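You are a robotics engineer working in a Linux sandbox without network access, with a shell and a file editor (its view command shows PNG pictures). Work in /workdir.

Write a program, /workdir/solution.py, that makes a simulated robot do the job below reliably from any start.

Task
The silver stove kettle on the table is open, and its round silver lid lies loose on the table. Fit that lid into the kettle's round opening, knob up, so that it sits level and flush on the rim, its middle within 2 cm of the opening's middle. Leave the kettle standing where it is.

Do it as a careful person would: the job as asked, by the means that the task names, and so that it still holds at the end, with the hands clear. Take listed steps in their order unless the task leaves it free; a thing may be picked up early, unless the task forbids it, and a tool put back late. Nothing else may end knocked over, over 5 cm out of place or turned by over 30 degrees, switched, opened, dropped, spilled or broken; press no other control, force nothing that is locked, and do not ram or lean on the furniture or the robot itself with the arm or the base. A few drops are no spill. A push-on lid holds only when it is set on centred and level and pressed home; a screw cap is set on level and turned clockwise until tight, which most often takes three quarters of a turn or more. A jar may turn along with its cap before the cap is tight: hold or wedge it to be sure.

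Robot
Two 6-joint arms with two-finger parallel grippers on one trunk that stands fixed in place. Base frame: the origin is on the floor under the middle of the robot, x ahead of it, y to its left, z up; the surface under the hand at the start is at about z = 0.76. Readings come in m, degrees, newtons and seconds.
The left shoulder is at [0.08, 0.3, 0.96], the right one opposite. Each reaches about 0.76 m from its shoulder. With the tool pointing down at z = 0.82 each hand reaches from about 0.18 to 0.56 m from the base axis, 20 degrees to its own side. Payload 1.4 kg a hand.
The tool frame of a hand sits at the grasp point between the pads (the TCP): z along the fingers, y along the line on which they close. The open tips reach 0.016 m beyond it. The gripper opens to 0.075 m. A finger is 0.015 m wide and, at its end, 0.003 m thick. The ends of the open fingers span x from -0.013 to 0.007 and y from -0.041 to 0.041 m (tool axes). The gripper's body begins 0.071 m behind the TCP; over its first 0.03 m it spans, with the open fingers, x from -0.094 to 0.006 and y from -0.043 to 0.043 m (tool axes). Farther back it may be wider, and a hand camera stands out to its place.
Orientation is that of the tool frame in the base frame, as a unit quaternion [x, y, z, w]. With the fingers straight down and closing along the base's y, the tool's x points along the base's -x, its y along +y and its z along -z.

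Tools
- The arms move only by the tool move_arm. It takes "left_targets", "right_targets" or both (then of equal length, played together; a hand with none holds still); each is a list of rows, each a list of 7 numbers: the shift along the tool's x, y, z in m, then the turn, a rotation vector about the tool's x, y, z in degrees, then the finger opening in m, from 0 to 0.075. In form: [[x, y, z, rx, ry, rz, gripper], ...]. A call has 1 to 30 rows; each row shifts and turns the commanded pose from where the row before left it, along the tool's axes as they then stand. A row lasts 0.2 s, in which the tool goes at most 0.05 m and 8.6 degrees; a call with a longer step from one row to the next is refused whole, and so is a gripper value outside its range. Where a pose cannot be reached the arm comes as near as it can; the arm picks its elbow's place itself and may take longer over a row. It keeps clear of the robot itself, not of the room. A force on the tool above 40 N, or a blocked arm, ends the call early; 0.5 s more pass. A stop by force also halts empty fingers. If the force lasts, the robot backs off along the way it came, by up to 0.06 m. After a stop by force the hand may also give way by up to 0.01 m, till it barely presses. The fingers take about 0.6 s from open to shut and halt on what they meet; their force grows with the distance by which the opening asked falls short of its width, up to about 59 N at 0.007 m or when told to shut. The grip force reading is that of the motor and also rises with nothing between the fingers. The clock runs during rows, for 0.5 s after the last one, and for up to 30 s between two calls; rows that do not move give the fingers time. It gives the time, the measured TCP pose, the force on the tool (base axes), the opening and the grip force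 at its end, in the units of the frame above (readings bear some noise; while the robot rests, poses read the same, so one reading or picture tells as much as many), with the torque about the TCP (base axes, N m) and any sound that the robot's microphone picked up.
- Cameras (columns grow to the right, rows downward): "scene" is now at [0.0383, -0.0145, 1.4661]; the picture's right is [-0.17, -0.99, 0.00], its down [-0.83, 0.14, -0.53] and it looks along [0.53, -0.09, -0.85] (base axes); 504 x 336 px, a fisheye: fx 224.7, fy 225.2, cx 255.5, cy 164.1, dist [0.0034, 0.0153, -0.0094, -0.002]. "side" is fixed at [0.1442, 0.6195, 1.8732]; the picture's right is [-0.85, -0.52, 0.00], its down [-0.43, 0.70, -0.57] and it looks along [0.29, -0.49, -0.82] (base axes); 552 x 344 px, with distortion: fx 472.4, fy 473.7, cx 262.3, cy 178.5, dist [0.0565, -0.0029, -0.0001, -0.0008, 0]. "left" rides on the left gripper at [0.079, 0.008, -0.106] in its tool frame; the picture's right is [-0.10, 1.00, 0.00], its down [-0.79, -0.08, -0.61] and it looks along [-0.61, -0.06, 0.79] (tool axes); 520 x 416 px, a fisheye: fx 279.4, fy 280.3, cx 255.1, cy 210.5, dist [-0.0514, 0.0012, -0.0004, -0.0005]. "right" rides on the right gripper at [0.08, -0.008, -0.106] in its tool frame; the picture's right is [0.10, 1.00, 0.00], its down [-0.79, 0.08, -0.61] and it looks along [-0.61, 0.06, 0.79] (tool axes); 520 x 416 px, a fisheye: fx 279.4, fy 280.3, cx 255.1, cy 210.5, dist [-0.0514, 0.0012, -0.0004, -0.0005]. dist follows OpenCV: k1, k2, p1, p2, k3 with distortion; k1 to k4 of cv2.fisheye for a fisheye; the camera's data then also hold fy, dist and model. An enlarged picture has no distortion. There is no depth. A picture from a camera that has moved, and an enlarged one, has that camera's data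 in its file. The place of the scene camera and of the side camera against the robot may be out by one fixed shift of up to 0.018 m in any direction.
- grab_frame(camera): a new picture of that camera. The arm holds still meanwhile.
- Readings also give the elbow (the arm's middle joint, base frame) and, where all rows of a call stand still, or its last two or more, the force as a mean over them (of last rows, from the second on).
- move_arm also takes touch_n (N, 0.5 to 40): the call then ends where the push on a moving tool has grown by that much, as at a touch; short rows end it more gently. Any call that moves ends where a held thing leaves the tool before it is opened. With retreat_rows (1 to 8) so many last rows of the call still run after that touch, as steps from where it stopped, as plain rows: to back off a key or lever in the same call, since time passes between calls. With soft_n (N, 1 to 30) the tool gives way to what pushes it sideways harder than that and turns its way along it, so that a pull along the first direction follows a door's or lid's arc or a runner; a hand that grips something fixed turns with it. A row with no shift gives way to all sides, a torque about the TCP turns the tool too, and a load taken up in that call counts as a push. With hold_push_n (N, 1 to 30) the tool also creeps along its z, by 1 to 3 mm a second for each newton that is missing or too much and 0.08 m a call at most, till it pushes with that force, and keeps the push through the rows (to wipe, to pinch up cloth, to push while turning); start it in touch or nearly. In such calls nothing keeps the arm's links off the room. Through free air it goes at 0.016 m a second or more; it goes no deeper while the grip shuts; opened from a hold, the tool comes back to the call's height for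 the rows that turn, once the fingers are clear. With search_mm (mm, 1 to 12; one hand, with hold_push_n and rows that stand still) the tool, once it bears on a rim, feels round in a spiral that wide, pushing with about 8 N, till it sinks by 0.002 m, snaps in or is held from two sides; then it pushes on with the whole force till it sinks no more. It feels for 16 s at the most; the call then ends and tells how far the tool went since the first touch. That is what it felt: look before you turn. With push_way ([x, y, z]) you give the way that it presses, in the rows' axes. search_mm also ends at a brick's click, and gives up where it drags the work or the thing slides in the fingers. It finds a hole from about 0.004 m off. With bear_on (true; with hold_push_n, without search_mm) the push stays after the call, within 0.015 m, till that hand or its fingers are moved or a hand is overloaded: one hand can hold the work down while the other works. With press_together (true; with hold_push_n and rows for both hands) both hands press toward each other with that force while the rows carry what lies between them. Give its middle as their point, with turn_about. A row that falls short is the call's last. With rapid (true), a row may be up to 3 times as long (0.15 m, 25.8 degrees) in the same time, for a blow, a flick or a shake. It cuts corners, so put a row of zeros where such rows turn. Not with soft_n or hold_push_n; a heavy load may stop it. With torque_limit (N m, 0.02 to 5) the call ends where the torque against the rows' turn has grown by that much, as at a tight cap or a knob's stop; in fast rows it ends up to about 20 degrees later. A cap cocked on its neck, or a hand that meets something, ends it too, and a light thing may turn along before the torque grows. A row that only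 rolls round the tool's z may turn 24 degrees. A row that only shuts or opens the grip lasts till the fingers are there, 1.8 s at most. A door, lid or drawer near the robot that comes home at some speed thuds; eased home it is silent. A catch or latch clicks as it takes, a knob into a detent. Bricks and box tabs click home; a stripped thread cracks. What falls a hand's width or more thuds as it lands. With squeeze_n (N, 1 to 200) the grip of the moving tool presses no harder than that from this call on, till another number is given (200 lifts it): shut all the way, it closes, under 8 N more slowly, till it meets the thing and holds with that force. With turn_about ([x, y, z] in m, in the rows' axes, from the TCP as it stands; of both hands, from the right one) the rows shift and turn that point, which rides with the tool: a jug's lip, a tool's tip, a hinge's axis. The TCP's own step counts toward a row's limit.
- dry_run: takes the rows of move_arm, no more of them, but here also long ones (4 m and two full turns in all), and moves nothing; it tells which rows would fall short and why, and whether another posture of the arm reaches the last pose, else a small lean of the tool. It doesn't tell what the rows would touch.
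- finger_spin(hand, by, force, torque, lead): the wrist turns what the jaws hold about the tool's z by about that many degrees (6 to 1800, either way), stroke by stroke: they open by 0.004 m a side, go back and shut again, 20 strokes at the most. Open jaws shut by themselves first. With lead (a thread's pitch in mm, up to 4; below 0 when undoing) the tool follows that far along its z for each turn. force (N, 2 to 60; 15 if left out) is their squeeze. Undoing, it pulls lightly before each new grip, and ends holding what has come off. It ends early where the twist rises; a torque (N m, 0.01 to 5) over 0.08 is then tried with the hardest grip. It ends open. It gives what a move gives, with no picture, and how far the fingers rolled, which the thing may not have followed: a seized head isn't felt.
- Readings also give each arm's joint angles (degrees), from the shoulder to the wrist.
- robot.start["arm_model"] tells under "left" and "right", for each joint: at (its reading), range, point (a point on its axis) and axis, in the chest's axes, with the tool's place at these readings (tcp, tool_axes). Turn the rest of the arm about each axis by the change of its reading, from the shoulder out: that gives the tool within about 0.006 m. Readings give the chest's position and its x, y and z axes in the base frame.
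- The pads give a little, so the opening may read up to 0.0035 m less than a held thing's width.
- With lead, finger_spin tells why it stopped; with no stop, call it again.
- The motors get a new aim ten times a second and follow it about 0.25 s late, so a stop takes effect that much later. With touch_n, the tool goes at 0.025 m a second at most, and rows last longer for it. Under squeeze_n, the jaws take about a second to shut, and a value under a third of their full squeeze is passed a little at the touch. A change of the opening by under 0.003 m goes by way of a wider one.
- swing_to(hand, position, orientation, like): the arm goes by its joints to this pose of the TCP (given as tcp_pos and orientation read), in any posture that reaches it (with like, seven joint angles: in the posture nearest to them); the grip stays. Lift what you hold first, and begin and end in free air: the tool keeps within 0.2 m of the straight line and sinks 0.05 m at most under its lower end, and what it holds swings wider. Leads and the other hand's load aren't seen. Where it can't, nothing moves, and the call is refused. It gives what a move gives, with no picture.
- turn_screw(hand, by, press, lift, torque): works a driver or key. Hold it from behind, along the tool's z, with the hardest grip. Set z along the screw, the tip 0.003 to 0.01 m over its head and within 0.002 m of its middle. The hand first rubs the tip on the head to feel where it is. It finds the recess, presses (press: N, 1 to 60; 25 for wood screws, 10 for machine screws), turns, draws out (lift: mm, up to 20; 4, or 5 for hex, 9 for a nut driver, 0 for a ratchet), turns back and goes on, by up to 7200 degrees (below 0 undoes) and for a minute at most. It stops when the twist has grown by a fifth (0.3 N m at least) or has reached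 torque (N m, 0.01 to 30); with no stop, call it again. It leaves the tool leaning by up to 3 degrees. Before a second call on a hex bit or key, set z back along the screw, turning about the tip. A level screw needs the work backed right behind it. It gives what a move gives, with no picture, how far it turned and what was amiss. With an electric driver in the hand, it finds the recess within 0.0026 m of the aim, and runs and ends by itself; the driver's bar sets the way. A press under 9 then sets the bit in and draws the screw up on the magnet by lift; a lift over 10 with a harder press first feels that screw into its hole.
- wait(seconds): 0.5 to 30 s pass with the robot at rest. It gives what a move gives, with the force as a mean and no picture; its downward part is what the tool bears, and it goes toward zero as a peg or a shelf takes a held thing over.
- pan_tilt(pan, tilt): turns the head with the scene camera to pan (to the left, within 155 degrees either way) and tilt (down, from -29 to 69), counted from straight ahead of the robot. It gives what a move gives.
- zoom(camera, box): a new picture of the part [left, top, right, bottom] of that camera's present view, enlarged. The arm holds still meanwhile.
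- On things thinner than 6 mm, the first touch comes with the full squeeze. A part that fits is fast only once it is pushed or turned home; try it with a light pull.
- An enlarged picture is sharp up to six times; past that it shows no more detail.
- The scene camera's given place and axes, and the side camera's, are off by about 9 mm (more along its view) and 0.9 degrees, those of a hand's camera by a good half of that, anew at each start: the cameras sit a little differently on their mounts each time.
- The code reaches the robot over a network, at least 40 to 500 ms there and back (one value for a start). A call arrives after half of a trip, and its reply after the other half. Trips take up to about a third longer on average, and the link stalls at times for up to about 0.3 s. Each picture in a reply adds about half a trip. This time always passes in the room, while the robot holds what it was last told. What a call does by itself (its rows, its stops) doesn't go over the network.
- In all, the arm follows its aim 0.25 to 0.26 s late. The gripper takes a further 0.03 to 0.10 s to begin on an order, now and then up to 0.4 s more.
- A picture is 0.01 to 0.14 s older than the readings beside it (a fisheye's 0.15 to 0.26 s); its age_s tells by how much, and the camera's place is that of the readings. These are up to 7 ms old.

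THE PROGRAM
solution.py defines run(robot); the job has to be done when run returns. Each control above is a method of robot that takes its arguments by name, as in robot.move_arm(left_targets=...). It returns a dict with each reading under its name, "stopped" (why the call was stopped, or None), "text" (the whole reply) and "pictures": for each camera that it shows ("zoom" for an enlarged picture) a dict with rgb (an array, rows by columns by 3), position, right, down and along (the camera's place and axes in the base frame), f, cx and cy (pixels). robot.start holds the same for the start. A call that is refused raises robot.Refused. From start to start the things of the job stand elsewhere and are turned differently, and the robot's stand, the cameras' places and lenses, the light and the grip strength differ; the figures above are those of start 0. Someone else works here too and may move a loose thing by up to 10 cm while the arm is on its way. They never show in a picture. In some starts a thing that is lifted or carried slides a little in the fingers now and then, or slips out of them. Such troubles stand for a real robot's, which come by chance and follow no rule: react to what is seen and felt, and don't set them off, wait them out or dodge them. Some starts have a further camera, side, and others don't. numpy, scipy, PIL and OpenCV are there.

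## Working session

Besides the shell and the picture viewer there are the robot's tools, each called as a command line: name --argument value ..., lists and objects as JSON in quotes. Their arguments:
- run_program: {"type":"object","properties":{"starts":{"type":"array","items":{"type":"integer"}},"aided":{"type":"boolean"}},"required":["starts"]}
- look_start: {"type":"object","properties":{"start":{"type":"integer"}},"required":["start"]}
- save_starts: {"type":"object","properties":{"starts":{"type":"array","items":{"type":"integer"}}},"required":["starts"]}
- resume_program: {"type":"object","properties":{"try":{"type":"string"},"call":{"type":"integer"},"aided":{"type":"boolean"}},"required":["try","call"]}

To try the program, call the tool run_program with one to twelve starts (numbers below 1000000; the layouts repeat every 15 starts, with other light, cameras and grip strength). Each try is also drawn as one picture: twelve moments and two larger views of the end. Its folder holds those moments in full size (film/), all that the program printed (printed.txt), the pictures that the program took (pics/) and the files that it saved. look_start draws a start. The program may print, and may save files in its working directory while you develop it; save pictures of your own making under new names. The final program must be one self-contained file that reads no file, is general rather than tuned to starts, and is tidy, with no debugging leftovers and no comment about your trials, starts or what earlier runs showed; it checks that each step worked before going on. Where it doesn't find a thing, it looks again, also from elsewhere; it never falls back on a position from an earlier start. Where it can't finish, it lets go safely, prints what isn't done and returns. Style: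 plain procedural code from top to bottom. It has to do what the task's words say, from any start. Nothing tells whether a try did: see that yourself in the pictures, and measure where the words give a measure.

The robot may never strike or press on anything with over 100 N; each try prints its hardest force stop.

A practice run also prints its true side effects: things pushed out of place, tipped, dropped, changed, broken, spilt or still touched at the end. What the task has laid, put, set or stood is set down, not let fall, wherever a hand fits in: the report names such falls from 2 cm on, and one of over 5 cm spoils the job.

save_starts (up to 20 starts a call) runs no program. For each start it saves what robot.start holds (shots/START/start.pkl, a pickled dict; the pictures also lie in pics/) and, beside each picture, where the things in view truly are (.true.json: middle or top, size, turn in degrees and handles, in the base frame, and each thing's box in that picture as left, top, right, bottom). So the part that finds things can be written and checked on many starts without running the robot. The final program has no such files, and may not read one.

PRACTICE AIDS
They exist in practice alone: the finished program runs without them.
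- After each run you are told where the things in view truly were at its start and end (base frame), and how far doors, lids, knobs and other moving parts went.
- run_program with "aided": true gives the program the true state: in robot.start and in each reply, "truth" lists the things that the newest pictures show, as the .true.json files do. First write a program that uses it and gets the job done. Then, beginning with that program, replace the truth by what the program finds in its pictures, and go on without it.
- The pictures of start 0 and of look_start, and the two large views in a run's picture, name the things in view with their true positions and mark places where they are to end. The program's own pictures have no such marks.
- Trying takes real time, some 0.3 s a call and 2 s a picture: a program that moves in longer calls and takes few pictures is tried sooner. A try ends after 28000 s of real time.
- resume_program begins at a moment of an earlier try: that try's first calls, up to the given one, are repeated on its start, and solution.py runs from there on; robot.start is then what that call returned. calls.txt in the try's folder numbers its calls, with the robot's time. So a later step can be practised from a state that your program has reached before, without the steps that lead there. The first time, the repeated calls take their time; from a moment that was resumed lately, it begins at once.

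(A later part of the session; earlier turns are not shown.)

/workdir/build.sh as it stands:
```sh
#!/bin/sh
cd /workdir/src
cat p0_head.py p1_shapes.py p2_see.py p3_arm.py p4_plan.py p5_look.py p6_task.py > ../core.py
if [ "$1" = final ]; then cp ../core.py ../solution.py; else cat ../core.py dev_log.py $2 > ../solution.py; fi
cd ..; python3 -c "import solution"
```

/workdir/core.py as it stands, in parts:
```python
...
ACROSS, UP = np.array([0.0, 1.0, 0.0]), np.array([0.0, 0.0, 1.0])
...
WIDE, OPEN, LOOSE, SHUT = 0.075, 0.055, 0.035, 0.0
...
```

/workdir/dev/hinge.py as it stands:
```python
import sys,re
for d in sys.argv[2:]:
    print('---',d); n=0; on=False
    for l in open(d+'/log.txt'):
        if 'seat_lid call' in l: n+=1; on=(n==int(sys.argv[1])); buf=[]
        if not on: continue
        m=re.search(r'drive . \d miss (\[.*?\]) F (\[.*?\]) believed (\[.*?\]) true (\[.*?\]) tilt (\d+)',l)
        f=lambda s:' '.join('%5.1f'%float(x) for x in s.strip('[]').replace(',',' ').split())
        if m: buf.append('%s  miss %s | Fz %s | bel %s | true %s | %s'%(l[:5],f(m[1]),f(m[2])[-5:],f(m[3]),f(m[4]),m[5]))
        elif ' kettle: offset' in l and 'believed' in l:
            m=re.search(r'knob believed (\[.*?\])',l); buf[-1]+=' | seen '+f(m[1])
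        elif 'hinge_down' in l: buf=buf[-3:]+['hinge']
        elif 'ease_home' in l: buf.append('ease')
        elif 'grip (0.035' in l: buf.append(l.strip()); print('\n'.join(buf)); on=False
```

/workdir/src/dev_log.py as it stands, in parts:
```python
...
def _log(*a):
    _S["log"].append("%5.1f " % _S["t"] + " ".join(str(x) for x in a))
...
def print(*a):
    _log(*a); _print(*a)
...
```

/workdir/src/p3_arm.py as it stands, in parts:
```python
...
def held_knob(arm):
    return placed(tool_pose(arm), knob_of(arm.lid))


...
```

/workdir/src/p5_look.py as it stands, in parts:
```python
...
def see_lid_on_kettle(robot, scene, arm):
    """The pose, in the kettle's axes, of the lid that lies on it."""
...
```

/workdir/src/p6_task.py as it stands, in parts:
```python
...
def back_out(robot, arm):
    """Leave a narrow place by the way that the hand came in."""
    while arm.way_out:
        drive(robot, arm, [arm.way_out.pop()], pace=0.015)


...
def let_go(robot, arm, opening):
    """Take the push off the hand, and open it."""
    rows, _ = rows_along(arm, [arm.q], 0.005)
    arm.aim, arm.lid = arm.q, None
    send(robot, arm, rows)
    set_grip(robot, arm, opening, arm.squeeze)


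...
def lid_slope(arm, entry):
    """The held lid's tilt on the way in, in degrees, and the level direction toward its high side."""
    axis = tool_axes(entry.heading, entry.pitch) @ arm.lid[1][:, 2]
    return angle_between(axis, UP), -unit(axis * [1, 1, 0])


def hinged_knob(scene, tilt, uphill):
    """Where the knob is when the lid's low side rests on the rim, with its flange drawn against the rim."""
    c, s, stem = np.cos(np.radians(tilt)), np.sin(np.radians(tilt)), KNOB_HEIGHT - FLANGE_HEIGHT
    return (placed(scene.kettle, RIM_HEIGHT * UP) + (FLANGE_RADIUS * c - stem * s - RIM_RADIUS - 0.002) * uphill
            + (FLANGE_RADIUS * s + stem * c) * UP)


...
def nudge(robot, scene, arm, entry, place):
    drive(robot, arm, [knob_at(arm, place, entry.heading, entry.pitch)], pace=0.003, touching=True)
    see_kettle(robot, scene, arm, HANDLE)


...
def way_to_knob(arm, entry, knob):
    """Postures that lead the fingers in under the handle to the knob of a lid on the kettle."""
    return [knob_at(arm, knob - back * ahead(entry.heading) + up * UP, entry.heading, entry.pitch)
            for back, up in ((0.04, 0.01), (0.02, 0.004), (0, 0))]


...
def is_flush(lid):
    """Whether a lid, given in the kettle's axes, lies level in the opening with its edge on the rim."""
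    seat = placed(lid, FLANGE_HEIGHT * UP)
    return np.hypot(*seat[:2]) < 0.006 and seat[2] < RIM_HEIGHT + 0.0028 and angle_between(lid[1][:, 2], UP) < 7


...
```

```bash
cd /workdir && python3 dev/hinge.py 1 runs/023_start{0,1,6,7,8,9} | cut -c1-150
```

```text
--- runs/023_start0
 98.4  miss   1.2   2.8   4.2 | Fz  -0.8 | bel -20.9   2.8 180.4 | true -19.1   2.3 181.0 | 30
 99.6  miss  -0.0  -0.3   0.6 | Fz  -1.1 | bel -22.2  -0.2 176.8 | true -19.0  -0.9 178.0 | 30 | seen -21.3  -1.6 176.2
102.6  miss  -0.3  -0.9   1.0 | Fz   1.1 | bel -22.5  -0.8 169.2 | true -19.9  -0.6 171.0 | 30
hinge
106.5  miss  -1.6   0.8   1.9 | Fz   1.1 | bel -18.7   0.8 167.4 | true -18.1   1.9 169.0 | 27 | seen -20.9   2.1 166.9
108.8  miss  -1.9  -0.8  -0.1 | Fz   0.9 | bel -17.5  -0.8 164.3 | true -14.6  -0.1 167.0 | 22 | seen -16.3  -0.2 164.9
111.0  miss  -0.5  -0.3  -0.5 | Fz   0.6 | bel -12.6  -0.4 160.9 | true  -9.7  -1.5 163.0 | 16 | seen -11.1  -0.8 161.4
113.2  miss  -1.0  -0.3   3.1 | Fz   0.4 | bel -10.4  -0.4 160.1 | true  -8.5  -0.8 162.0 | 14 | seen  -9.9  -0.7 161.0
115.4  miss  -0.7  -0.7   4.4 | Fz   1.4 | bel  -9.7  -0.7 160.8 | true  -8.5  -0.8 162.0 | 14 | seen  -9.7  -0.7 160.8
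117.7  miss   1.5  -0.6   2.3 | Fz   1.6 | bel  -7.2  -0.7 158.0 | true  -5.6  -1.6 159.0 | 9 | seen  -6.9  -1.2 157.8
119.9  miss   0.0  -0.9   4.8 | Fz   1.5 | bel  -6.5  -0.9 157.7 | true  -5.4  -0.6 159.0 | 9 | seen  -6.2  -0.9 157.7
122.4  miss  -0.0  -0.1   2.4 | Fz   2.3 | bel  -6.0  -0.2 154.6 | true  -3.4  -1.1 156.0 | 5 | seen  -4.8  -0.7 154.8
124.6  miss   0.4  -0.7   4.5 | Fz   1.1 | bel  -4.0  -0.8 154.5 | true  -3.4  -1.1 155.0 | 5 | seen  -4.3  -0.8 154.5
ease
126.9  miss   0.5  -0.5   4.2 | Fz   2.0 | bel  -1.5  -0.6 150.8 | true  -1.0   0.3 152.0 | 0 | seen  -2.7   0.1 151.0
130.5  grip (0.035, 2) 0.0346 0.0 (array([ -1. ,   0.3, 152. ]), 0)
--- runs/023_start1
 70.8  miss   0.7   0.1   1.6 | Fz  -2.1 | bel -20.8   0.2 177.4 | true -20.2   0.3 178.0 | 29
 72.5  miss  -0.5   0.2  -1.3 | Fz  -1.1 | bel -22.0   0.2 174.5 | true -21.6   0.5 175.0 | 29 | seen -21.7   0.8 173.6
 75.7  miss   0.1  -0.2   0.2 | Fz   2.3 | bel -21.3  -0.0 168.0 | true -19.9   1.7 171.0 | 29
hinge
 79.0  miss  -0.6   0.1   0.5 | Fz   0.2 | bel -17.1   0.1 165.5 | true -16.1  -0.7 168.0 | 24 | seen -16.7  -0.5 166.3
 81.4  miss  -0.6  -0.7   1.6 | Fz   2.0 | bel -13.2  -0.6 163.5 | true -12.5  -0.8 166.0 | 20 | seen -13.1  -1.3 164.0
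 83.6  miss  -0.4  -0.7   2.3 | Fz   0.4 | bel -10.9  -0.6 161.3 | true -10.3  -0.5 163.0 | 16 | seen -10.8  -0.3 161.1
 85.8  miss  -0.1   0.2   3.1 | Fz   0.9 | bel  -9.1   0.3 159.6 | true  -8.1  -0.3 161.0 | 13 | seen  -9.1  -0.1 159.3
 88.2  miss   0.5  -0.8   3.1 | Fz   0.8 | bel  -7.2  -0.8 157.6 | true  -5.8  -0.1 160.0 | 10 | seen  -7.2  -0.4 157.4
 90.6  miss   0.1  -0.2   2.5 | Fz   0.3 | bel  -5.9  -0.2 154.8 | true  -4.4  -0.5 157.0 | 7 | seen  -5.6  -0.2 155.0
 92.8  miss  -0.3   0.7   2.7 | Fz   1.3 | bel  -4.8   0.7 152.9 | true  -3.6   0.1 156.0 | 5 | seen  -4.7   0.2 153.4
ease
 95.4  miss   0.3  -1.0   3.5 | Fz   1.6 | bel  -1.7  -1.0 150.1 | true  -0.8  -0.5 152.0 | 0 | seen  -1.4  -0.5 149.9
99.0  grip (0.035, 2) 0.0346 0.1 (array([ -0.8,  -0.5, 152. ]), 0)
--- runs/023_start6
122.8  miss  -0.7  -0.2  -0.8 | Fz   2.4 | bel -22.6  -0.3 175.3 | true -19.0   0.8 177.0 | 29 | seen -20.7   1.4 175.5
124.7  miss  -0.7  -0.3  -0.6 | Fz  -0.9 | bel -22.6  -0.2 175.5 | true -20.6  -0.6 177.0 | 30 | seen -22.3  -0.2 175.2
127.0  miss   0.8  -0.7   0.9 | Fz   1.8 | bel -21.1  -0.7 169.0 | true -19.4  -3.3 171.0 | 30
hinge
131.0  miss   0.5  -1.1   1.3 | Fz   1.4 | bel -16.3  -1.2 166.6 | true -14.4  -4.2 169.0 | 24 | seen -16.5  -3.5 166.6
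133.2  miss   0.3  -1.4   0.9 | Fz  -0.6 | bel -12.6  -1.5 163.2 | true -10.5  -2.5 165.0 | 18 | seen -12.0  -1.7 162.5
135.3  miss   0.0  -1.1   2.8 | Fz   0.8 | bel -10.0  -1.1 160.9 | true  -8.3  -2.2 164.0 | 16 | seen -10.0  -1.2 161.5
137.4  miss   0.9  -1.0   2.1 | Fz  -0.1 | bel  -8.1  -1.0 158.3 | true  -6.1  -2.0 161.0 | 12 | seen  -7.9  -0.7 158.2
139.8  miss   0.8  -0.9   3.3 | Fz   1.3 | bel  -6.1  -0.9 156.8 | true  -3.9  -1.7 159.0 | 9 | seen  -5.9  -0.8 156.6
142.1  miss   2.1  -0.3   3.3 | Fz   3.3 | bel  -3.2  -0.2 154.7 | true  -0.4  -0.9 158.0 | 5 | seen  -3.1  -0.4 155.0
ease
144.4  miss   2.9  -1.8   7.4 | Fz   2.9 | bel   0.9  -1.8 154.0 | true   3.4  -2.4 157.0 | 5 | seen   1.2  -1.7 154.4
147.1  miss   2.5  -2.1   7.9 | Fz   3.4 | bel   1.5  -2.1 154.6 | true   4.3  -2.7 157.0 | 5 | seen   2.0  -2.2 154.4
150.6  miss   4.5  -2.8   8.1 | Fz  -0.7 | bel   1.5  -1.3 154.8 | true   3.4  -2.3 157.0 | 6 | seen   1.3  -1.8 154.2
153.5  miss   2.1  -2.9   7.6 | Fz  -1.3 | bel   1.1  -0.9 154.2 | true   3.7  -1.4 157.0 | 6 | seen   0.8  -0.9 153.9
156.2  miss   3.1  -1.4   7.0 | Fz   1.1 | bel   4.1  -1.4 153.6 | true   6.5  -2.5 158.0 | 6 | seen   3.9  -1.6 154.5
158.9  miss   3.1  -2.0   7.4 | Fz   2.5 | bel   2.1  -3.9 154.1 | true   5.6  -2.1 157.0 | 7 | seen   3.4  -1.5 154.3
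162.2  miss   3.7   0.6   7.7 | Fz  -1.0 | bel   0.7  -0.8 154.4 | true   2.8  -1.1 157.0 | 7 | seen   0.7  -0.0 153.8
164.7  miss   1.9  -0.9   6.8 | Fz   2.7 | bel   0.9  -0.8 153.4 | true   3.7  -1.4 157.0 | 7 | seen   0.8  -0.3 153.7
168.4  grip (0.035, 2) 0.0346 0.1 (array([  2.8,  -1.1, 157. ]), 8)
--- runs/023_start7
 88.0  miss   1.2   1.6   1.9 | Fz  -3.2 | bel -20.4   1.5 177.8 | true -19.7   0.9 178.0 | 30
 89.5  miss   0.3   0.1   0.9 | Fz   0.0 | bel -21.3   0.1 176.8 | true -21.5   0.1 177.0 | 30 | seen -21.0   0.3 176.9
 92.7  miss   0.1   0.8   1.5 | Fz   1.8 | bel -21.5   0.8 169.4 | true -20.6   0.5 171.0 | 30
hinge
 96.7  miss   0.9  -0.3   1.5 | Fz   1.4 | bel -15.7  -0.5 166.7 | true -16.1   0.4 168.0 | 24 | seen -15.9   1.0 166.8
 99.3  miss   0.2   0.4   1.5 | Fz   1.6 | bel -12.5   0.3 163.5 | true -12.5   0.1 165.0 | 19 | seen -12.3   0.5 163.8
101.9  miss   0.6  -0.2   2.4 | Fz   2.5 | bel  -9.6  -0.3 160.9 | true  -8.9  -0.3 162.0 | 14 | seen  -9.6  -0.1 160.8
104.5  miss   0.7  -0.5   2.9 | Fz   1.3 | bel  -8.1  -0.6 158.8 | true  -7.6  -0.7 160.0 | 11 | seen  -7.8  -0.5 158.8
107.1  miss   1.6   0.4   2.0 | Fz  -2.8 | bel  -5.6   0.4 155.9 | true  -4.5  -0.1 157.0 | 7 | seen  -5.4  -0.4 155.7
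109.9  miss   1.6  -0.6   1.6 | Fz   2.4 | bel  -3.0  -0.6 151.9 | true  -2.2  -0.1 153.0 | 2 | seen  -2.8  -0.3 152.0
ease
112.4  miss   1.7  -0.1   3.6 | Fz   1.4 | bel  -0.3  -0.1 150.1 | true   0.9   0.5 152.0 | 0 | seen  -0.4   0.4 150.4
116.4  grip (0.035, 2) 0.0346 0.0 (array([  0.,   0., 152.]), 0)
--- runs/023_start8
 84.6  miss  -0.3   0.3  -1.0 | Fz   0.1 | bel -23.6   0.2 175.8 | true -23.3   1.6 177.0 | 31
 86.1  miss  -0.3   0.3  -1.1 | Fz   0.6 | bel -23.6   0.2 175.7 | true -22.3   1.7 177.0 | 31 | seen -22.9   0.4 175.6
 88.8  miss   0.1  -1.0   1.4 | Fz   0.8 | bel -23.3  -1.2 170.2 | true -22.2   0.6 172.0 | 31
hinge
 92.3  miss  -0.1  -1.0   2.8 | Fz   1.1 | bel -19.1  -1.1 169.4 | true -19.0  -1.1 171.0 | 30 | seen -19.2  -1.3 169.5
 95.1  miss   1.0  -1.5   4.8 | Fz   0.8 | bel -14.2  -1.6 169.1 | true -13.9  -1.5 171.0 | 27 | seen -13.8  -1.9 169.5
 98.3  miss   2.4  -0.3   8.5 | Fz   2.6 | bel -10.0  -0.4 170.1 | true -10.0  -0.1 172.0 | 27 | seen -10.3  -0.4 169.7
101.3  miss   1.4  -0.2   6.0 | Fz   3.0 | bel -10.1  -0.2 166.4 | true  -9.2   1.0 169.0 | 26 | seen  -9.3   0.3 167.1
104.9  miss   1.7  -2.0   7.1 | Fz   1.4 | bel  -8.6  -2.1 165.7 | true  -8.0  -0.9 167.0 | 25 | seen  -7.8  -1.2 165.6
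107.7  miss   1.2  -2.0   8.0 | Fz   1.2 | bel  -8.4  -2.1 165.4 | true  -8.0  -0.9 167.0 | 24 | seen  -7.6  -1.0 165.4
111.1  miss   2.3  -0.8   9.8 | Fz   2.1 | bel  -7.3  -0.9 165.2 | true  -7.0  -0.8 167.0 | 24 | seen  -7.3  -1.0 165.1
114.7  miss   2.4  -0.5   9.7 | Fz   1.6 | bel  -6.8  -0.6 164.5 | true  -7.0  -0.8 166.0 | 24 | seen  -6.9  -0.9 164.8
118.5  miss   2.3  -0.9  11.6 | Fz   2.3 | bel  -6.9  -1.0 164.4 | true  -7.0  -0.7 166.0 | 24 | seen  -6.4  -0.8 164.6
122.2  miss   2.8  -0.3  10.8 | Fz   0.9 | bel  -6.0  -0.3 163.0 | true  -6.1   0.4 164.0 | 23 | seen  -5.9  -0.0 162.7
126.6  miss   4.2  -1.0  11.3 | Fz   0.9 | bel  -3.7  -1.0 162.1 | true  -4.0  -0.4 163.0 | 23 | seen  -4.1  -0.9 161.4
130.0  miss   3.2  -0.8  10.7 | Fz   1.8 | bel  -3.6  -0.8 160.1 | true  -4.0  -0.4 162.0 | 23 | seen  -3.5  -0.8 160.6
133.8  miss   3.5   0.2  11.2 | Fz   2.0 | bel  -2.8   0.2 159.9 | true  -3.0  -0.3 162.0 | 22 | seen  -3.1  -0.1 159.5
137.2  miss   2.7  -0.1  10.6 | Fz   1.7 | bel  -3.0  -0.1 158.5 | true  -3.0  -0.3 161.0 | 22 | seen  -2.9   0.1 158.7
140.7  miss   2.8   0.5  11.3 | Fz   1.5 | bel  -2.5   0.5 158.6 | true  -3.0  -0.3 161.0 | 22 | seen  -2.5   0.1 158.6
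145.5  miss   3.5  -0.7  12.7 | Fz   1.2 | bel  -1.7  -0.7 157.9 | true  -2.0  -0.2 160.0 | 21 | seen  -1.5  -0.2 158.3
149.0  miss   3.2  -0.1  13.4 | Fz   2.2 | bel  -1.5  -0.1 157.9 | true  -2.0  -0.2 160.0 | 20 | seen  -1.3   0.0 158.0
153.2  miss   3.4  -0.2  15.4 | Fz   2.0 | bel  -1.4  -0.2 158.0 | true  -1.0  -0.1 160.0 | 20 | seen  -1.1   0.0 157.9
ease
157.6  miss   2.5  -0.9  11.7 | Fz   0.7 | bel   0.5  -0.8 158.3 | true   0.1  -1.0 160.0 | 19 | seen  -0.0  -1.1 158.0
161.0  miss   2.9   1.1   9.7 | Fz   1.5 | bel   1.9   1.2 156.3 | true   1.0   0.1 159.0 | 17 | seen   0.8  -0.3 156.7
166.0  miss   3.4  -2.6  11.5 | Fz  -0.8 | bel   0.3  -1.1 158.1 | true   1.0   0.1 159.0 | 17 | seen   0.8  -0.2 156.8
169.7  miss   2.2  -1.6   8.8 | Fz   0.4 | bel   1.2   0.4 155.4 | true   1.0   0.1 158.0 | 16 | seen   1.3  -0.2 156.5
173.7  miss   1.9  -2.1  10.9 | Fz   2.0 | bel   2.9  -2.1 157.5 | true   2.2  -1.8 159.0 | 15 | seen   2.6  -2.1 157.1
176.9  miss   2.9  -0.9   9.8 | Fz   0.9 | bel   1.9  -2.9 156.4 | true   2.2  -1.8 159.0 | 15 | seen   2.6  -1.8 156.6
181.9  miss   4.8   0.6  10.4 | Fz  -2.1 | bel   1.8  -0.9 157.0 | true   2.1  -0.8 158.0 | 14 | seen   2.2  -0.5 155.9
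185.5  miss   3.4   0.2   7.7 | Fz   1.8 | bel   2.4   0.3 154.3 | true   2.0   0.2 158.0 | 14 | seen   5.3  -1.4 158.0
190.2  grip (0.035, 2) 0.0346 0.0 (array([  3.1,  -0.7, 157. ]), 11)
--- runs/023_start9
 85.5  miss  -0.6   0.1  -2.3 | Fz   1.4 | bel -22.6  -0.1 173.8 | true -21.9  -0.2 175.0 | 29
 87.1  miss  -0.3  -0.6  -0.4 | Fz  -2.4 | bel -22.3  -0.8 175.8 | true -21.5  -1.1 177.0 | 30 | seen -21.5  -0.8 175.1
 90.6  miss  -0.7  -0.2   2.0 | Fz   1.9 | bel -22.7  -0.5 170.2 | true -22.0  -2.5 172.0 | 30
hinge
 95.4  miss  -0.1   0.0   1.4 | Fz   1.3 | bel -17.8  -0.1 167.2 | true -17.5  -0.3 169.0 | 26 | seen -17.4  -0.0 167.1
 98.0  miss   0.3   0.7   1.6 | Fz   1.7 | bel -13.0   0.5 164.5 | true -12.5   0.8 167.0 | 21 | seen -13.0   0.9 164.8
100.8  miss   0.1   0.7   2.9 | Fz   2.1 | bel -10.7   0.6 162.4 | true  -9.8  -0.1 164.0 | 17 | seen -10.3   0.6 162.3
103.6  miss   0.8  -0.6   3.1 | Fz   1.7 | bel  -8.5  -0.7 160.0 | true  -8.5  -0.6 162.0 | 13 | seen  -8.4  -0.4 159.7
106.3  miss   0.6   0.1   3.8 | Fz   1.8 | bel  -7.4   0.0 158.7 | true  -7.2  -1.1 161.0 | 12 | seen  -7.1  -0.8 158.8
109.1  miss   0.3   1.9   3.1 | Fz   0.6 | bel  -6.6   1.9 156.7 | true  -5.8   0.7 159.0 | 9 | seen  -6.2   0.7 156.9
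111.7  miss   0.7  -0.6   3.1 | Fz  -0.2 | bel  -5.2  -0.7 155.3 | true  -4.5   0.1 157.0 | 7 | seen  -5.1   0.1 155.2
ease
114.9  miss   0.1  -0.6   4.1 | Fz   2.4 | bel  -1.9  -0.7 150.6 | true  -1.3   0.5 153.0 | 1 | seen  -1.8   0.9 151.1
119.1  grip (0.035, 2) 0.0346 0.2 (array([ -1.3,   0.5, 152. ]), 0)
```

```bash
cd /workdir && python3 dev/hinge.py 1 runs/023_start{10,11,12,13,14,17} | cut -c1-150
```

```text
--- runs/023_start10
 68.5  miss  -0.1  -0.2  -1.0 | Fz  -1.2 | bel -21.6  -0.4 174.9 | true -17.9  -1.7 175.0 | 30 | seen -18.8  -2.2 173.6
 70.1  miss   0.9  -0.5  -0.2 | Fz  -2.5 | bel -20.6  -0.8 175.7 | true -19.0  -0.9 176.0 | 29 | seen -20.6  -1.3 175.3
 73.4  miss  -0.1  -0.1   0.9 | Fz   1.3 | bel -21.6  -0.3 168.8 | true -20.1   0.1 171.0 | 29
hinge
 77.5  miss   0.9   0.0   1.5 | Fz   0.0 | bel -15.6  -0.1 166.6 | true -17.3   2.4 169.0 | 26 | seen -18.1   2.3 167.5
 79.6  miss   1.4  -0.7   1.3 | Fz   0.6 | bel -12.2  -0.9 164.3 | true -10.9  -1.1 165.0 | 18 | seen -12.3  -1.1 163.7
 81.5  miss   0.4  -1.2   3.0 | Fz   1.3 | bel  -9.7  -1.3 161.4 | true  -8.0  -0.8 163.0 | 15 | seen  -9.6  -1.4 161.7
 83.6  miss  -0.1  -1.1   3.7 | Fz  -0.2 | bel  -9.2  -1.2 160.2 | true  -7.9  -1.8 162.0 | 13 | seen  -9.1  -1.5 160.2
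 85.7  miss  -0.5  -0.9   4.2 | Fz   2.0 | bel  -8.7  -1.1 159.3 | true  -7.0  -0.7 160.0 | 11 | seen  -8.5  -1.0 159.1
 87.8  miss  -0.1   0.2   3.7 | Fz   0.5 | bel  -7.8   0.1 158.2 | true  -6.0  -0.6 159.0 | 10 | seen  -7.8  -0.4 158.1
 89.9  miss   0.2   0.2   2.4 | Fz   1.2 | bel  -6.4   0.0 155.4 | true  -4.0  -0.4 157.0 | 6 | seen  -5.7  -0.3 155.5
 92.0  miss   0.9  -1.1   2.2 | Fz   0.8 | bel  -4.1  -1.2 153.1 | true  -2.0  -0.2 155.0 | 4 | seen  -4.2  -0.7 153.2
ease
 94.5  miss  -0.2   0.4   4.1 | Fz   0.5 | bel  -2.1   0.4 150.7 | true   0.0   0.0 152.0 | 0 | seen  -2.2   0.2 150.5
97.8  grip (0.035, 2) 0.0347 0.1 (array([ -0.1,   1. , 152. ]), 0)
--- runs/023_start11
 87.7  miss  -0.7  -2.9  -2.4 | Fz   0.4 | bel -22.2  -2.5 173.4 | true -19.4  -3.4 175.0 | 31
 89.1  miss  -0.2  -0.5   0.8 | Fz  -0.3 | bel -21.8  -0.4 176.7 | true -19.7  -1.3 178.0 | 31 | seen -20.6  -0.5 177.0
 92.4  miss   0.1   2.6   0.9 | Fz   0.8 | bel -21.5   2.7 168.9 | true -18.6   1.6 170.0 | 28
hinge
 96.5  miss  -0.2   4.7   4.9 | Fz  -1.6 | bel -15.9   4.9 169.6 | true -16.6   4.2 170.0 | 25 | seen -17.8   5.5 169.0
 99.1  miss  -0.8   3.2   4.6 | Fz   0.2 | bel -15.1   3.3 168.2 | true -13.2   1.7 170.0 | 22 | seen -15.0   3.3 168.2
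102.4  miss  -0.3   5.2   3.1 | Fz  -1.7 | bel -13.0   5.3 165.1 | true -11.2   4.3 167.0 | 20 | seen -13.0   5.2 164.8
105.0  miss  -0.4  -0.8   2.7 | Fz  -2.2 | bel -11.3  -0.6 162.3 | true  -9.2  -1.9 164.0 | 17 | seen -11.6  -0.8 162.2
107.7  miss   0.6   4.3   3.4 | Fz   0.0 | bel  -9.3   4.4 161.3 | true  -7.1   3.8 164.0 | 16 | seen  -8.9   4.2 161.7
110.5  miss  -0.0   2.9   3.9 | Fz  -0.1 | bel  -8.8   3.0 159.8 | true  -6.6   2.5 162.0 | 13 | seen  -8.5   3.0 159.7
113.2  miss   0.5   1.4   0.7 | Fz   0.0 | bel  -7.3   1.4 155.3 | true  -5.0   0.8 157.0 | 7 | seen  -7.0   1.6 154.6
116.1  miss   0.1   2.2   1.5 | Fz   0.1 | bel  -5.0   2.2 152.5 | true  -2.8   1.0 156.0 | 5 | seen  -5.3   2.1 153.4
ease
119.3  miss  -0.1   2.6   9.4 | Fz  -1.4 | bel  -2.1   2.5 156.0 | true  -0.6   1.3 158.0 | 4 | seen  -1.9   2.5 156.1
122.8  miss  -0.1   2.8   9.1 | Fz  -0.2 | bel  -1.2   2.7 155.7 | true   0.7   1.9 158.0 | 4 | seen  -0.8   2.6 155.8
126.0  miss   0.2   0.6   7.8 | Fz   0.9 | bel  -2.9   2.0 154.4 | true   0.9  -0.3 157.0 | 4 | seen  -0.6   0.9 154.9
129.2  miss   1.1   1.7   8.9 | Fz   1.2 | bel   0.1   3.5 155.5 | true   2.0   2.5 158.0 | 4 | seen   0.0   3.7 155.4
133.3  miss   0.9   4.7   9.7 | Fz  -1.6 | bel   1.9   4.6 156.3 | true   1.7   4.7 158.0 | 4 | seen  -0.3   5.7 155.2
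137.0  miss   0.1   2.3   6.8 | Fz  -1.2 | bel  -0.9   0.2 153.4 | true   0.6  -1.3 156.0 | 3 | seen  -1.4  -0.2 153.8
139.9  miss  -0.8   1.6   5.7 | Fz   0.8 | bel  -3.8   0.1 152.3 | true  -0.7  -1.9 155.0 | 4 | seen   1.5   0.4 155.3
143.2  miss   1.2   1.6   8.5 | Fz   2.3 | bel   0.2   1.5 155.1 | true  -0.3  -0.9 156.0 | 4 | seen   2.1   1.7 156.2
147.4  grip (0.035, 2) 0.0347 0.1 (array([  0.,   0., 152.]), 0)
--- runs/023_start12
 69.4  miss  -0.7   0.4  -1.6 | Fz  -2.4 | bel -22.6   0.3 174.5 | true -21.8   2.0 176.0 | 30
 70.6  miss   0.2  -0.5   0.4 | Fz  -1.4 | bel -21.7  -0.8 176.5 | true -20.6   1.3 178.0 | 30 | seen -21.0   0.9 176.2
 73.9  miss   0.6   0.0   3.0 | Fz   0.7 | bel -21.3  -0.2 171.1 | true -20.9  -0.9 174.0 | 30
hinge
 77.7  miss  -0.2   1.1   1.3 | Fz   1.4 | bel -17.8   0.9 167.0 | true -19.3  -2.4 170.0 | 28 | seen -19.0  -2.3 168.0
 80.2  miss  -0.6  -1.1   3.4 | Fz   0.5 | bel -15.3  -1.3 167.3 | true -15.5  -1.2 169.0 | 25 | seen -15.6  -1.6 167.1
 82.6  miss  -0.5  -0.9   2.4 | Fz   0.1 | bel -13.0  -1.0 164.1 | true -12.3  -1.1 166.0 | 20 | seen -12.9  -1.2 164.1
 85.0  miss  -0.5  -1.6   5.0 | Fz   1.5 | bel -11.3  -1.7 164.4 | true -11.1  -1.7 166.0 | 20 | seen -11.3  -1.6 164.1
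 87.6  miss   0.3  -0.5   5.3 | Fz   1.8 | bel  -9.7  -0.5 163.5 | true  -9.5  -0.1 166.0 | 18 | seen  -9.7  -0.8 163.6
 90.0  miss   0.2  -0.3   4.7 | Fz   1.1 | bel  -9.4  -0.4 162.2 | true  -8.5   0.2 164.0 | 17 | seen  -9.3  -0.3 162.2
 92.5  miss   0.9  -0.5   4.1 | Fz   1.1 | bel  -8.0  -0.6 160.3 | true  -7.6   0.6 163.0 | 14 | seen  -8.5  -0.3 160.2
 94.8  miss   0.1  -0.2   4.4 | Fz   2.2 | bel  -7.9  -0.2 159.3 | true  -6.3  -0.0 161.0 | 12 | seen  -7.3  -0.7 159.0
 97.0  miss  -0.2  -0.9   3.4 | Fz   0.5 | bel  -7.0  -1.0 156.9 | true  -6.3  -0.0 160.0 | 10 | seen  -7.1  -1.0 157.5
 99.6  miss   0.0  -1.4   4.2 | Fz   1.2 | bel  -6.3  -1.5 156.9 | true  -5.1  -0.7 159.0 | 9 | seen  -6.2  -1.3 156.6
101.7  miss  -0.3  -0.9   4.4 | Fz   1.9 | bel  -5.6  -1.0 155.8 | true  -5.1  -0.7 158.0 | 8 | seen  -5.4  -1.3 155.8
104.1  miss  -0.1  -1.5   5.0 | Fz   1.4 | bel  -4.9  -1.5 155.6 | true  -4.1  -0.4 157.0 | 7 | seen  -4.8  -1.4 155.3
ease
107.2  miss   0.5  -1.8   4.4 | Fz   1.4 | bel  -1.5  -1.8 150.9 | true  -0.6  -1.3 153.0 | 2 | seen  -0.5  -2.4 151.9
109.3  miss   0.6  -2.4   5.3 | Fz   2.1 | bel  -0.4  -2.4 151.8 | true  -0.6  -1.3 153.0 | 1 | seen  -0.3  -2.4 151.5
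112.9  miss   2.4  -2.7   5.2 | Fz  -1.7 | bel  -0.6  -1.2 151.7 | true  -0.9  -0.3 153.0 | 1 | seen   1.5  -2.0 153.1
115.5  miss   2.6  -3.6   6.3 | Fz  -1.9 | bel   1.5  -1.6 152.9 | true  -0.9  -0.3 153.0 | 1 | seen   1.9  -2.1 153.5
118.2  miss   0.6  -2.3   6.0 | Fz   1.0 | bel   1.6  -2.3 152.6 | true  -0.9  -0.3 153.0 | 1 | seen   2.0  -2.1 153.5
121.0  miss   1.3  -2.7   6.6 | Fz   3.1 | bel   0.2  -4.8 153.1 | true  -0.9  -0.3 152.0 | 0 | seen   2.4  -2.1 153.4
124.6  miss   4.5  -1.0   8.3 | Fz  -1.5 | bel   1.5  -2.6 154.9 | true  -1.3   0.6 153.0 | 1 | seen   2.0  -2.2 154.2
127.6  miss   2.2  -2.8   8.0 | Fz  -1.9 | bel   1.2  -2.8 154.7 | true  -1.9  -0.7 153.0 | 2 | seen   1.2  -2.5 154.6
131.2  grip (0.035, 2) 0.0346 0.1 (array([ -0.9,  -0.3, 152. ]), 0)
--- runs/023_start13
 84.1  miss   0.6  -0.1   0.9 | Fz  -2.9 | bel -22.9  -0.3 177.8 | true -21.6  -0.2 178.0 | 32
 85.9  miss  -0.1   0.2  -0.2 | Fz  -1.7 | bel -23.6   0.1 176.7 | true -22.8   0.6 177.0 | 32 | seen -23.3   0.2 174.9
 90.3  miss   0.4  -0.3  -1.4 | Fz   1.5 | bel -23.1  -0.4 167.5 | true -21.8   0.8 171.0 | 32
hinge
 94.2  miss  -0.7  -0.9   0.9 | Fz   0.7 | bel -18.4  -1.0 166.7 | true -17.2  -1.1 170.0 | 28 | seen -18.6  -1.4 168.0
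 97.3  miss   0.1  -0.6   3.0 | Fz   1.9 | bel -14.6  -0.7 166.8 | true -13.1  -1.1 169.0 | 24 | seen -14.4  -0.6 166.6
100.6  miss   0.7  -0.6   3.8 | Fz   0.2 | bel -11.3  -0.6 165.0 | true -10.0  -1.4 168.0 | 21 | seen -11.2  -0.8 165.0
103.6  miss   0.4  -0.9   2.2 | Fz   1.0 | bel -10.0  -0.9 161.0 | true  -8.0  -0.9 164.0 | 16 | seen  -9.7  -1.0 161.3
106.5  miss  -0.1  -0.8   3.7 | Fz   1.7 | bel  -9.1  -0.8 159.9 | true  -8.0  -0.9 162.0 | 14 | seen  -8.8  -1.1 159.9
109.7  miss  -0.2  -0.8   3.4 | Fz   0.9 | bel  -8.2  -0.9 158.3 | true  -7.0  -0.7 161.0 | 12 | seen  -7.9  -1.0 158.4
112.9  miss   0.4  -0.5   2.8 | Fz   0.5 | bel  -6.5  -0.6 156.3 | true  -5.1  -0.2 158.0 | 9 | seen  -6.0  -0.6 156.1
115.8  miss  -0.3  -0.1   3.8 | Fz   1.2 | bel  -5.6  -0.2 155.1 | true  -5.1  -0.2 158.0 | 8 | seen  -5.8  -0.3 155.6
118.9  miss  -0.7  -0.1   4.4 | Fz   1.7 | bel  -5.5  -0.2 155.0 | true  -5.1  -0.2 158.0 | 7 | seen  -5.4  -0.2 155.0
ease
122.3  miss  -0.6  -0.5   4.4 | Fz   1.2 | bel  -2.6  -0.5 150.9 | true  -1.9  -0.5 153.0 | 2 | seen  -1.7  -0.7 151.6
125.7  miss   0.4  -0.6   4.5 | Fz   0.7 | bel  -0.6  -0.6 151.0 | true   0.0   0.0 153.0 | 1 | seen  -0.5  -0.7 151.0
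129.9  grip (0.035, 2) 0.0347 0.0 (array([  0.,   0., 152.]), 0)
--- runs/023_start14
 74.5  miss   0.4  -0.9   1.6 | Fz  -1.7 | bel -23.4  -0.9 178.7 | true -21.8   0.4 180.0 | 32
 75.8  miss   0.1   0.2   0.8 | Fz  -1.6 | bel -23.8   0.4 177.9 | true -22.1   1.5 179.0 | 32 | seen -23.0   1.2 177.7
 79.2  miss   0.7  -0.2   0.3 | Fz   1.9 | bel -23.2  -0.1 169.3 | true -22.8   0.2 173.0 | 32
hinge
 82.8  miss   0.2  -0.7   2.5 | Fz   0.1 | bel -17.7  -0.7 168.4 | true -18.9  -2.9 172.0 | 30 | seen -19.7  -4.0 169.6
 85.4  miss  -0.4  -0.8   1.6 | Fz  -0.5 | bel -16.1  -0.7 166.1 | true -15.5   0.1 168.0 | 24 | seen -16.0  -0.8 165.9
 87.8  miss   0.1  -1.4   2.5 | Fz   0.8 | bel -12.0  -1.4 163.9 | true -11.1  -0.8 166.0 | 20 | seen -12.1  -1.2 164.1
 90.2  miss   0.1  -2.0   5.4 | Fz   1.0 | bel -10.4  -2.0 164.4 | true  -9.9  -1.6 167.0 | 20 | seen -10.7  -2.3 164.3
 92.7  miss  -0.0  -1.4   4.0 | Fz   0.7 | bel -10.1  -1.4 162.4 | true  -9.2  -0.4 165.0 | 18 | seen -10.1  -1.6 162.5
 95.2  miss  -0.8  -1.1   2.3 | Fz   1.5 | bel -10.2  -1.1 159.4 | true  -8.2  -0.1 162.0 | 14 | seen  -9.5  -1.3 159.6
 97.8  miss   0.9  -2.8   4.9 | Fz   1.7 | bel  -7.3  -2.9 160.1 | true  -6.8  -1.8 162.0 | 13 | seen  -7.7  -2.8 159.7
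100.0  miss   0.2  -1.1   3.1 | Fz   1.7 | bel  -7.4  -1.1 157.6 | true  -6.1  -0.6 160.0 | 11 | seen  -7.5  -1.7 157.4
102.7  miss   0.2  -1.2   3.0 | Fz   1.4 | bel  -6.4  -1.2 156.1 | true  -5.1  -0.3 158.0 | 9 | seen  -6.2  -1.2 156.1
105.2  miss   0.3  -1.3   3.8 | Fz   0.9 | bel  -4.7  -1.3 154.7 | true  -3.2   0.2 158.0 | 7 | seen  -4.8  -1.2 155.0
107.4  miss  -0.1  -0.7   4.5 | Fz   1.7 | bel  -4.6  -0.7 154.6 | true  -3.2   0.2 157.0 | 6 | seen  -4.5  -1.0 154.5
ease
110.2  miss  -0.2  -1.4   6.6 | Fz   1.5 | bel  -2.2  -1.4 153.1 | true  -1.0  -0.3 156.0 | 4 | seen  -2.1  -1.1 153.0
113.1  miss   0.5  -1.1   8.1 | Fz   1.5 | bel  -0.5  -1.1 154.6 | true   1.0   0.3 157.0 | 2 | seen  -0.3  -1.2 154.9
117.2  miss   3.4  -1.9   9.3 | Fz  -0.9 | bel   0.4  -0.4 155.9 | true   1.7   1.5 157.0 | 3 | seen   1.8  -0.6 156.3
120.2  miss   1.9  -2.1   9.7 | Fz  -1.9 | bel   0.9  -0.2 156.3 | true   0.7   1.2 157.0 | 3 | seen   1.5  -0.7 157.2
123.1  miss   1.2  -1.1   9.0 | Fz   1.8 | bel   2.2  -1.1 155.6 | true   1.7   1.5 157.0 | 3 | seen   2.8  -1.4 157.1
125.9  miss   2.3  -1.7  10.3 | Fz   1.3 | bel   1.3  -3.7 156.9 | true   1.7   1.5 157.0 | 3 | seen   2.7  -1.4 157.1
130.3  miss   3.2  -1.6  10.9 | Fz  -1.2 | bel   0.3  -3.2 157.5 | true   0.0   0.0 156.0 | 4 | seen   1.3  -2.0 156.3
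133.6  miss   1.7  -2.2   9.3 | Fz  -0.4 | bel   0.7  -2.2 155.9 | true  -1.0  -0.3 156.0 | 5 | seen   0.7  -2.5 155.9
137.2  grip (0.035, 2) 0.0355 0.0 (array([ -1. ,  -0.3, 156. ]), 4)
--- runs/023_start17
150.3  miss   0.1  -0.9  -1.2 | Fz  -1.9 | bel -21.6  -0.6 174.7 | true -20.3  -1.6 176.0 | 29
151.7  miss  -0.2   0.4  -0.4 | Fz  -2.2 | bel -21.9   0.8 175.5 | true -20.2  -0.5 177.0 | 29 | seen -21.2  -0.6 175.5
155.5  miss  -0.4   1.6   1.4 | Fz   1.6 | bel -22.0   2.2 169.4 | true -20.9   1.8 172.0 | 30
hinge
159.5  miss   0.1   0.6   1.7 | Fz   0.4 | bel -17.2   0.9 167.3 | true -17.6   4.3 170.0 | 28 | seen -18.3   4.3 168.7
162.4  miss  -0.3   1.3   1.6 | Fz   0.7 | bel -14.7   1.7 165.3 | true -13.9   1.8 167.0 | 22 | seen -14.5   1.9 165.0
164.9  miss   0.2   0.8   1.5 | Fz   1.8 | bel -11.2   1.0 161.8 | true  -9.9   1.3 164.0 | 17 | seen -11.3   0.9 161.8
167.7  miss   0.3   0.2   2.5 | Fz   1.6 | bel  -9.1   0.4 159.7 | true  -7.9   1.0 162.0 | 14 | seen  -8.8   0.6 160.0
170.4  miss   0.9   1.6   3.7 | Fz   1.1 | bel  -7.4   1.7 159.0 | true  -5.8   1.8 161.0 | 12 | seen  -7.1   1.5 158.8
173.0  miss   0.0   0.6   3.4 | Fz   1.5 | bel  -6.6   0.8 156.6 | true  -6.0   0.8 159.0 | 10 | seen  -6.5   0.7 157.1
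175.9  miss   1.0   0.4   2.8 | Fz   1.0 | bel  -4.6   0.5 154.6 | true  -4.0   0.5 157.0 | 6 | seen  -4.5   0.2 154.3
ease
178.7  miss   0.1   0.3   6.5 | Fz   0.4 | bel  -1.9   0.3 153.1 | true  -1.0   0.1 156.0 | 4 | seen  -1.8   0.1 153.3
181.9  miss  -0.1  -0.4   6.6 | Fz   1.1 | bel  -1.1  -0.4 153.2 | true   0.0   0.0 156.0 | 4 | seen  -1.1  -0.1 153.5
184.8  miss   0.5   1.1   6.9 | Fz   2.9 | bel  -2.5   2.5 153.4 | true   0.0   0.0 156.0 | 4 | seen  -1.3  -0.2 153.2
188.5  miss   0.5  -0.9   7.4 | Fz   3.4 | bel  -0.5   1.0 154.0 | true   1.1   0.9 157.0 | 2 | seen  -0.2  -0.1 154.5
191.9  miss   1.1  -3.0   8.7 | Fz   1.9 | bel   2.1  -3.1 155.2 | true   1.1   0.9 157.0 | 1 | seen   0.4   0.0 155.1
195.0  miss   1.3   1.7   8.1 | Fz   0.9 | bel   0.3  -0.4 154.7 | true   1.1   0.9 157.0 | 3 | seen   0.4   0.2 154.6
199.2  miss   2.5   0.8   8.5 | Fz  -0.7 | bel  -0.5  -0.7 155.2 | true   0.0   0.0 156.0 | 4 | seen  -0.7  -0.2 153.7
202.2  miss   2.0   0.3   7.0 | Fz   1.4 | bel   1.0   0.3 153.6 | true   2.1   0.7 157.0 | 3 | seen   1.2   0.7 154.8
206.3  grip (0.035, 2) 0.0347 0.1 (array([  1. ,  -0.1, 156. ]), 5)
```

```bash
cd /workdir && for s in 0 1 6 7 8 9 10 11 12 13 14 17; do echo $s $(grep "grip (0.0, 2)" runs/023_start$s/log.txt | head -1 | cut -c1-60) $(grep "grip (0.0,)" runs/023_start$s/log.txt | head -1 | cut -c1-40) $(grep -m1 "hinge_down call" runs/023_start$s/log.txt) $(grep -B30 -m1 "seat_lid call" runs/023_start$s/log.txt | grep "in hand" | tail -1); done
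```

```text
0 104.2 grip (0.0, 2) 0.0223 6.8 (array([-20.2, -1.7, 170. ] 53.4 grip (0.0,) 0.022 22.1 (array([ 1 104.2 hinge_down call 59 77.1 in hand: knob [-1.7 -0.1 5. ] pitch 38.0 roll 0.1 w 0.022
1 77.3 grip (0.0, 2) 0.0226 5.9 (array([-19.9, 1.6, 170. ] 44.8 grip (0.0,) 0.0221 24.3 (array([- 77.3 hinge_down call 42 63.1 in hand: knob [0.2 0.2 4. ] pitch 37.2 roll 0.1 w 0.0221
6 128.6 grip (0.0, 2) 0.0224 6.6 (array([-19.4, -3.4, 171. ] 54.2 grip (0.0,) 0.0219 22.3 (array([ 128.6 hinge_down call 65 118.8 in hand: knob [-0.8 -0. 5.3] pitch 37.7 roll 0.0 w 0.0221
7 94.5 grip (0.0, 2) 0.0225 6.0 (array([-20.6, 0.5, 170. ] 51.0 grip (0.0,) 0.0221 21.9 (array([ 94.5 hinge_down call 46 76.2 in hand: knob [-0.1 0.1 4.3] pitch 37.4 roll -0.1 w 0.0221
8 90.7 grip (0.0, 2) 0.0226 5.9 (array([-21.2, 0.8, 172. ] 50.5 grip (0.0,) 0.0218 27.2 (array([- 90.7 hinge_down call 44 76.7 in hand: knob [-0.7 0.1 4.9] pitch 36.6 roll -0.1 w 0.0218
9 92.6 grip (0.0, 2) 0.0226 6.5 (array([-22. , -2.5, 172. ] 57.9 grip (0.0,) 0.022 23.8 (array([ 1 92.6 hinge_down call 44 81.9 in hand: knob [-0.9 0.1 4.8] pitch 37.9 roll -0.3 w 0.022
10 75.0 grip (0.0, 2) 0.0224 5.9 (array([-20.1, 0.1, 170. ] 41.1 grip (0.0,) 0.022 23.3 (array([-1 75.0 hinge_down call 42 60.7 in hand: knob [0.6 0.1 3.1] pitch 37.2 roll -0.2 w 0.022
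11 94.2 grip (0.0, 2) 0.0224 5.5 (array([-18.3, 2.5, 169. ] 50.2 grip (0.0,) 0.0221 23.8 (array([ 94.2 hinge_down call 45 79.4 in hand: knob [-2.9 -0.1 6.4] pitch 37.3 roll 0.3 w 0.0221
12 75.6 grip (0.0, 2) 0.0226 5.7 (array([-20.9, -0.9, 173. ] 44.6 grip (0.0,) 0.0218 22.4 (array([- 75.6 hinge_down call 42 63.1 in hand: knob [-1.5 0.1 5.6] pitch 37.8 roll -0.3 w 0.0218
13 92.3 grip (0.0, 2) 0.0227 5.9 (array([-21.8, 0.8, 172. ] 54.7 grip (0.0,) 0.0221 24.3 (array([- 92.3 hinge_down call 42 76.6 in hand: knob [-0.4 0.1 4. ] pitch 36.8 roll -0.2 w 0.0221
14 80.9 grip (0.0, 2) 0.0226 6.1 (array([-22.8, 0.2, 172. ] 44.3 grip (0.0,) 0.0221 24.1 (array([- 80.9 hinge_down call 44 62.7 in hand: knob [1. 0.1 4.6] pitch 37.2 roll 0.1 w 0.0221
17 157.3 grip (0.0, 2) 0.0227 5.9 (array([-20.8, 2.8, 172. ] 47.4 grip (0.0,) 0.0218 23.5 (array([- 157.3 hinge_down call 79 139.9 in hand: knob [-1.4 0.2 5.3] pitch 37.4 roll 0.6 w 0.0221
```

```bash
cd /workdir && cp -r src src_v2 && cat > src/x2.py <<'EOF'
def hinge_down(robot, scene, arm, entry):
    _log("hinge_down call")
    tilt, uphill = lid_slope(arm, entry)
    tilts = np.arange(0, tilt + 1)
    heights = [hinged_knob(scene, t, uphill)[2] for t in tilts]
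    press, least = 0.003, 90
    while press < 0.012:
        tilt = np.interp(held_knob(arm)[2], heights, tilts)
        if tilt < 3:
            return
        press, least = press + 0.002 * (tilt > least - 1), min(tilt, least)
        lead = np.interp(tilt, [12, 24], [-0.004, 0.002])
        nudge(robot, scene, arm, entry, hinged_knob(scene, tilt - 3, uphill) + lead * uphill - press * UP)
def resume(robot, scene, arm, entry):
    _log("seat_lid call")
    hinge_down(robot, scene, arm, entry)
    arm.way_out = [entry.look, entry.before] + way_to_knob(arm, entry, held_knob(arm) + 0.002 * UP)[:2]
    let_go(robot, arm, LOOSE)
    back_out(robot, arm)
    print(is_flush(see_lid_on_kettle(robot, scene, arm)))
EOF
for s in 0 1 6 7 8 9 10 11 12 13 14 17; do echo 023_start$s:$(grep -m1 "hinge_down call" runs/023_start$s/log.txt | awk '{print $4}'); done | tr '\n' ' ' > /tmp/args; python3 dev/mkresume.py src/x2.py $(cat /tmp/args)
```

```text
023_start0 59 hinge_down
023_start1 42 hinge_down
023_start6 65 hinge_down
023_start7 46 hinge_down
023_start8 44 hinge_down
023_start9 44 hinge_down
023_start10 42 hinge_down
023_start11 45 hinge_down
023_start12 42 hinge_down
023_start13 42 hinge_down
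023_start14 44 hinge_down
023_start17 79 hinge_down
```

resume_program --try "023_start6" --call 65 --aided true

```text
start 6: the program ran to its end; ended at 152 s after 19 calls; force stops 0; side effects: none; picture: runs/024_start6/film.png
truly, at the start (base frame, m): stove kettle lid middle [0.589, -0.074, 0.778], turned 168.0 degrees; stove kettle middle [0.503, 0.262, 0.872], turned 108.0 degrees; teapot lid middle [0.74, -0.031, 0.78], turned 90.0 degrees
truly, at the end (base frame, m): stove kettle lid middle [0.498, 0.278, 0.897], turned -135.0 degrees; stove kettle middle [0.503, 0.262, 0.872], turned 108.0 degrees
True
```

resume_program --try "023_start8" --call 44 --aided true

```text
start 8: the program ran to its end; ended at 144 s after 31 calls; force stops 0; side effects: none; picture: runs/025_start8/film.png
truly, at the start (base frame, m): stove kettle lid middle [0.415, 0.027, 0.778], turned -87.0 degrees; stove kettle middle [0.559, 0.211, 0.872], turned -173.0 degrees; teapot lid middle [0.69, -0.021, 0.78], turned 90.0 degrees
truly, at the end (base frame, m): stove kettle lid middle [0.543, 0.208, 0.897], turned -46.0 degrees; stove kettle middle [0.559, 0.211, 0.872], turned -173.0 degrees; teapot lid middle [0.69, -0.021, 0.78], turned 90.0 degrees
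True
```

resume_program --try "023_start14" --call 44 --aided true

```text
start 14: the program ran to its end; ended at 131 s after 33 calls; force stops 0; side effects: none; picture: runs/026_start14/film.png
truly, at the start (base frame, m): stove kettle lid middle [0.444, -0.003, 0.778], turned 142.0 degrees; stove kettle middle [0.605, 0.189, 0.872], turned 175.0 degrees; teapot lid middle [0.64, -0.1, 0.78], turned 90.0 degrees
truly, at the end (base frame, m): stove kettle lid middle [0.588, 0.189, 0.897], turned -179.0 degrees; stove kettle middle [0.604, 0.189, 0.872], turned 175.0 degrees; teapot lid middle [0.64, -0.1, 0.78], turned 90.0 degrees
True
```

resume_program --try "023_start17" --call 79 --aided true

```text
start 17: the program ran to its end; ended at 209 s after 33 calls; force stops 0; side effects: none; picture: runs/027_start17/film.png
truly, at the start (base frame, m): stove kettle lid middle [0.423, -0.201, 0.778], turned 3.0 degrees; stove kettle middle [0.588, 0.092, 0.872], turned -82.0 degrees; teapot lid middle [0.589, -0.24, 0.78], turned 90.0 degrees
truly, at the end (base frame, m): stove kettle lid middle [0.589, 0.076, 0.897], turned -29.0 degrees; stove kettle middle [0.588, 0.092, 0.872], turned -82.0 degrees; teapot lid middle [0.589, -0.24, 0.78], turned 90.0 degrees
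True
```

resume_program --try "023_start11" --call 45 --aided true

```text
start 11: the program ran to its end; ended at 124 s after 19 calls; force stops 0; side effects: none; picture: runs/028_start11/film.png
truly, at the start (base frame, m): stove kettle lid middle [0.506, 0.077, 0.778], turned 86.0 degrees; stove kettle middle [0.588, 0.283, 0.872], turned -175.0 degrees; teapot lid middle [0.64, 0.004, 0.78], turned 90.0 degrees
truly, at the end (base frame, m): stove kettle lid middle [0.571, 0.283, 0.897], turned 42.0 degrees; stove kettle middle [0.588, 0.283, 0.872], turned -175.0 degrees
True
```

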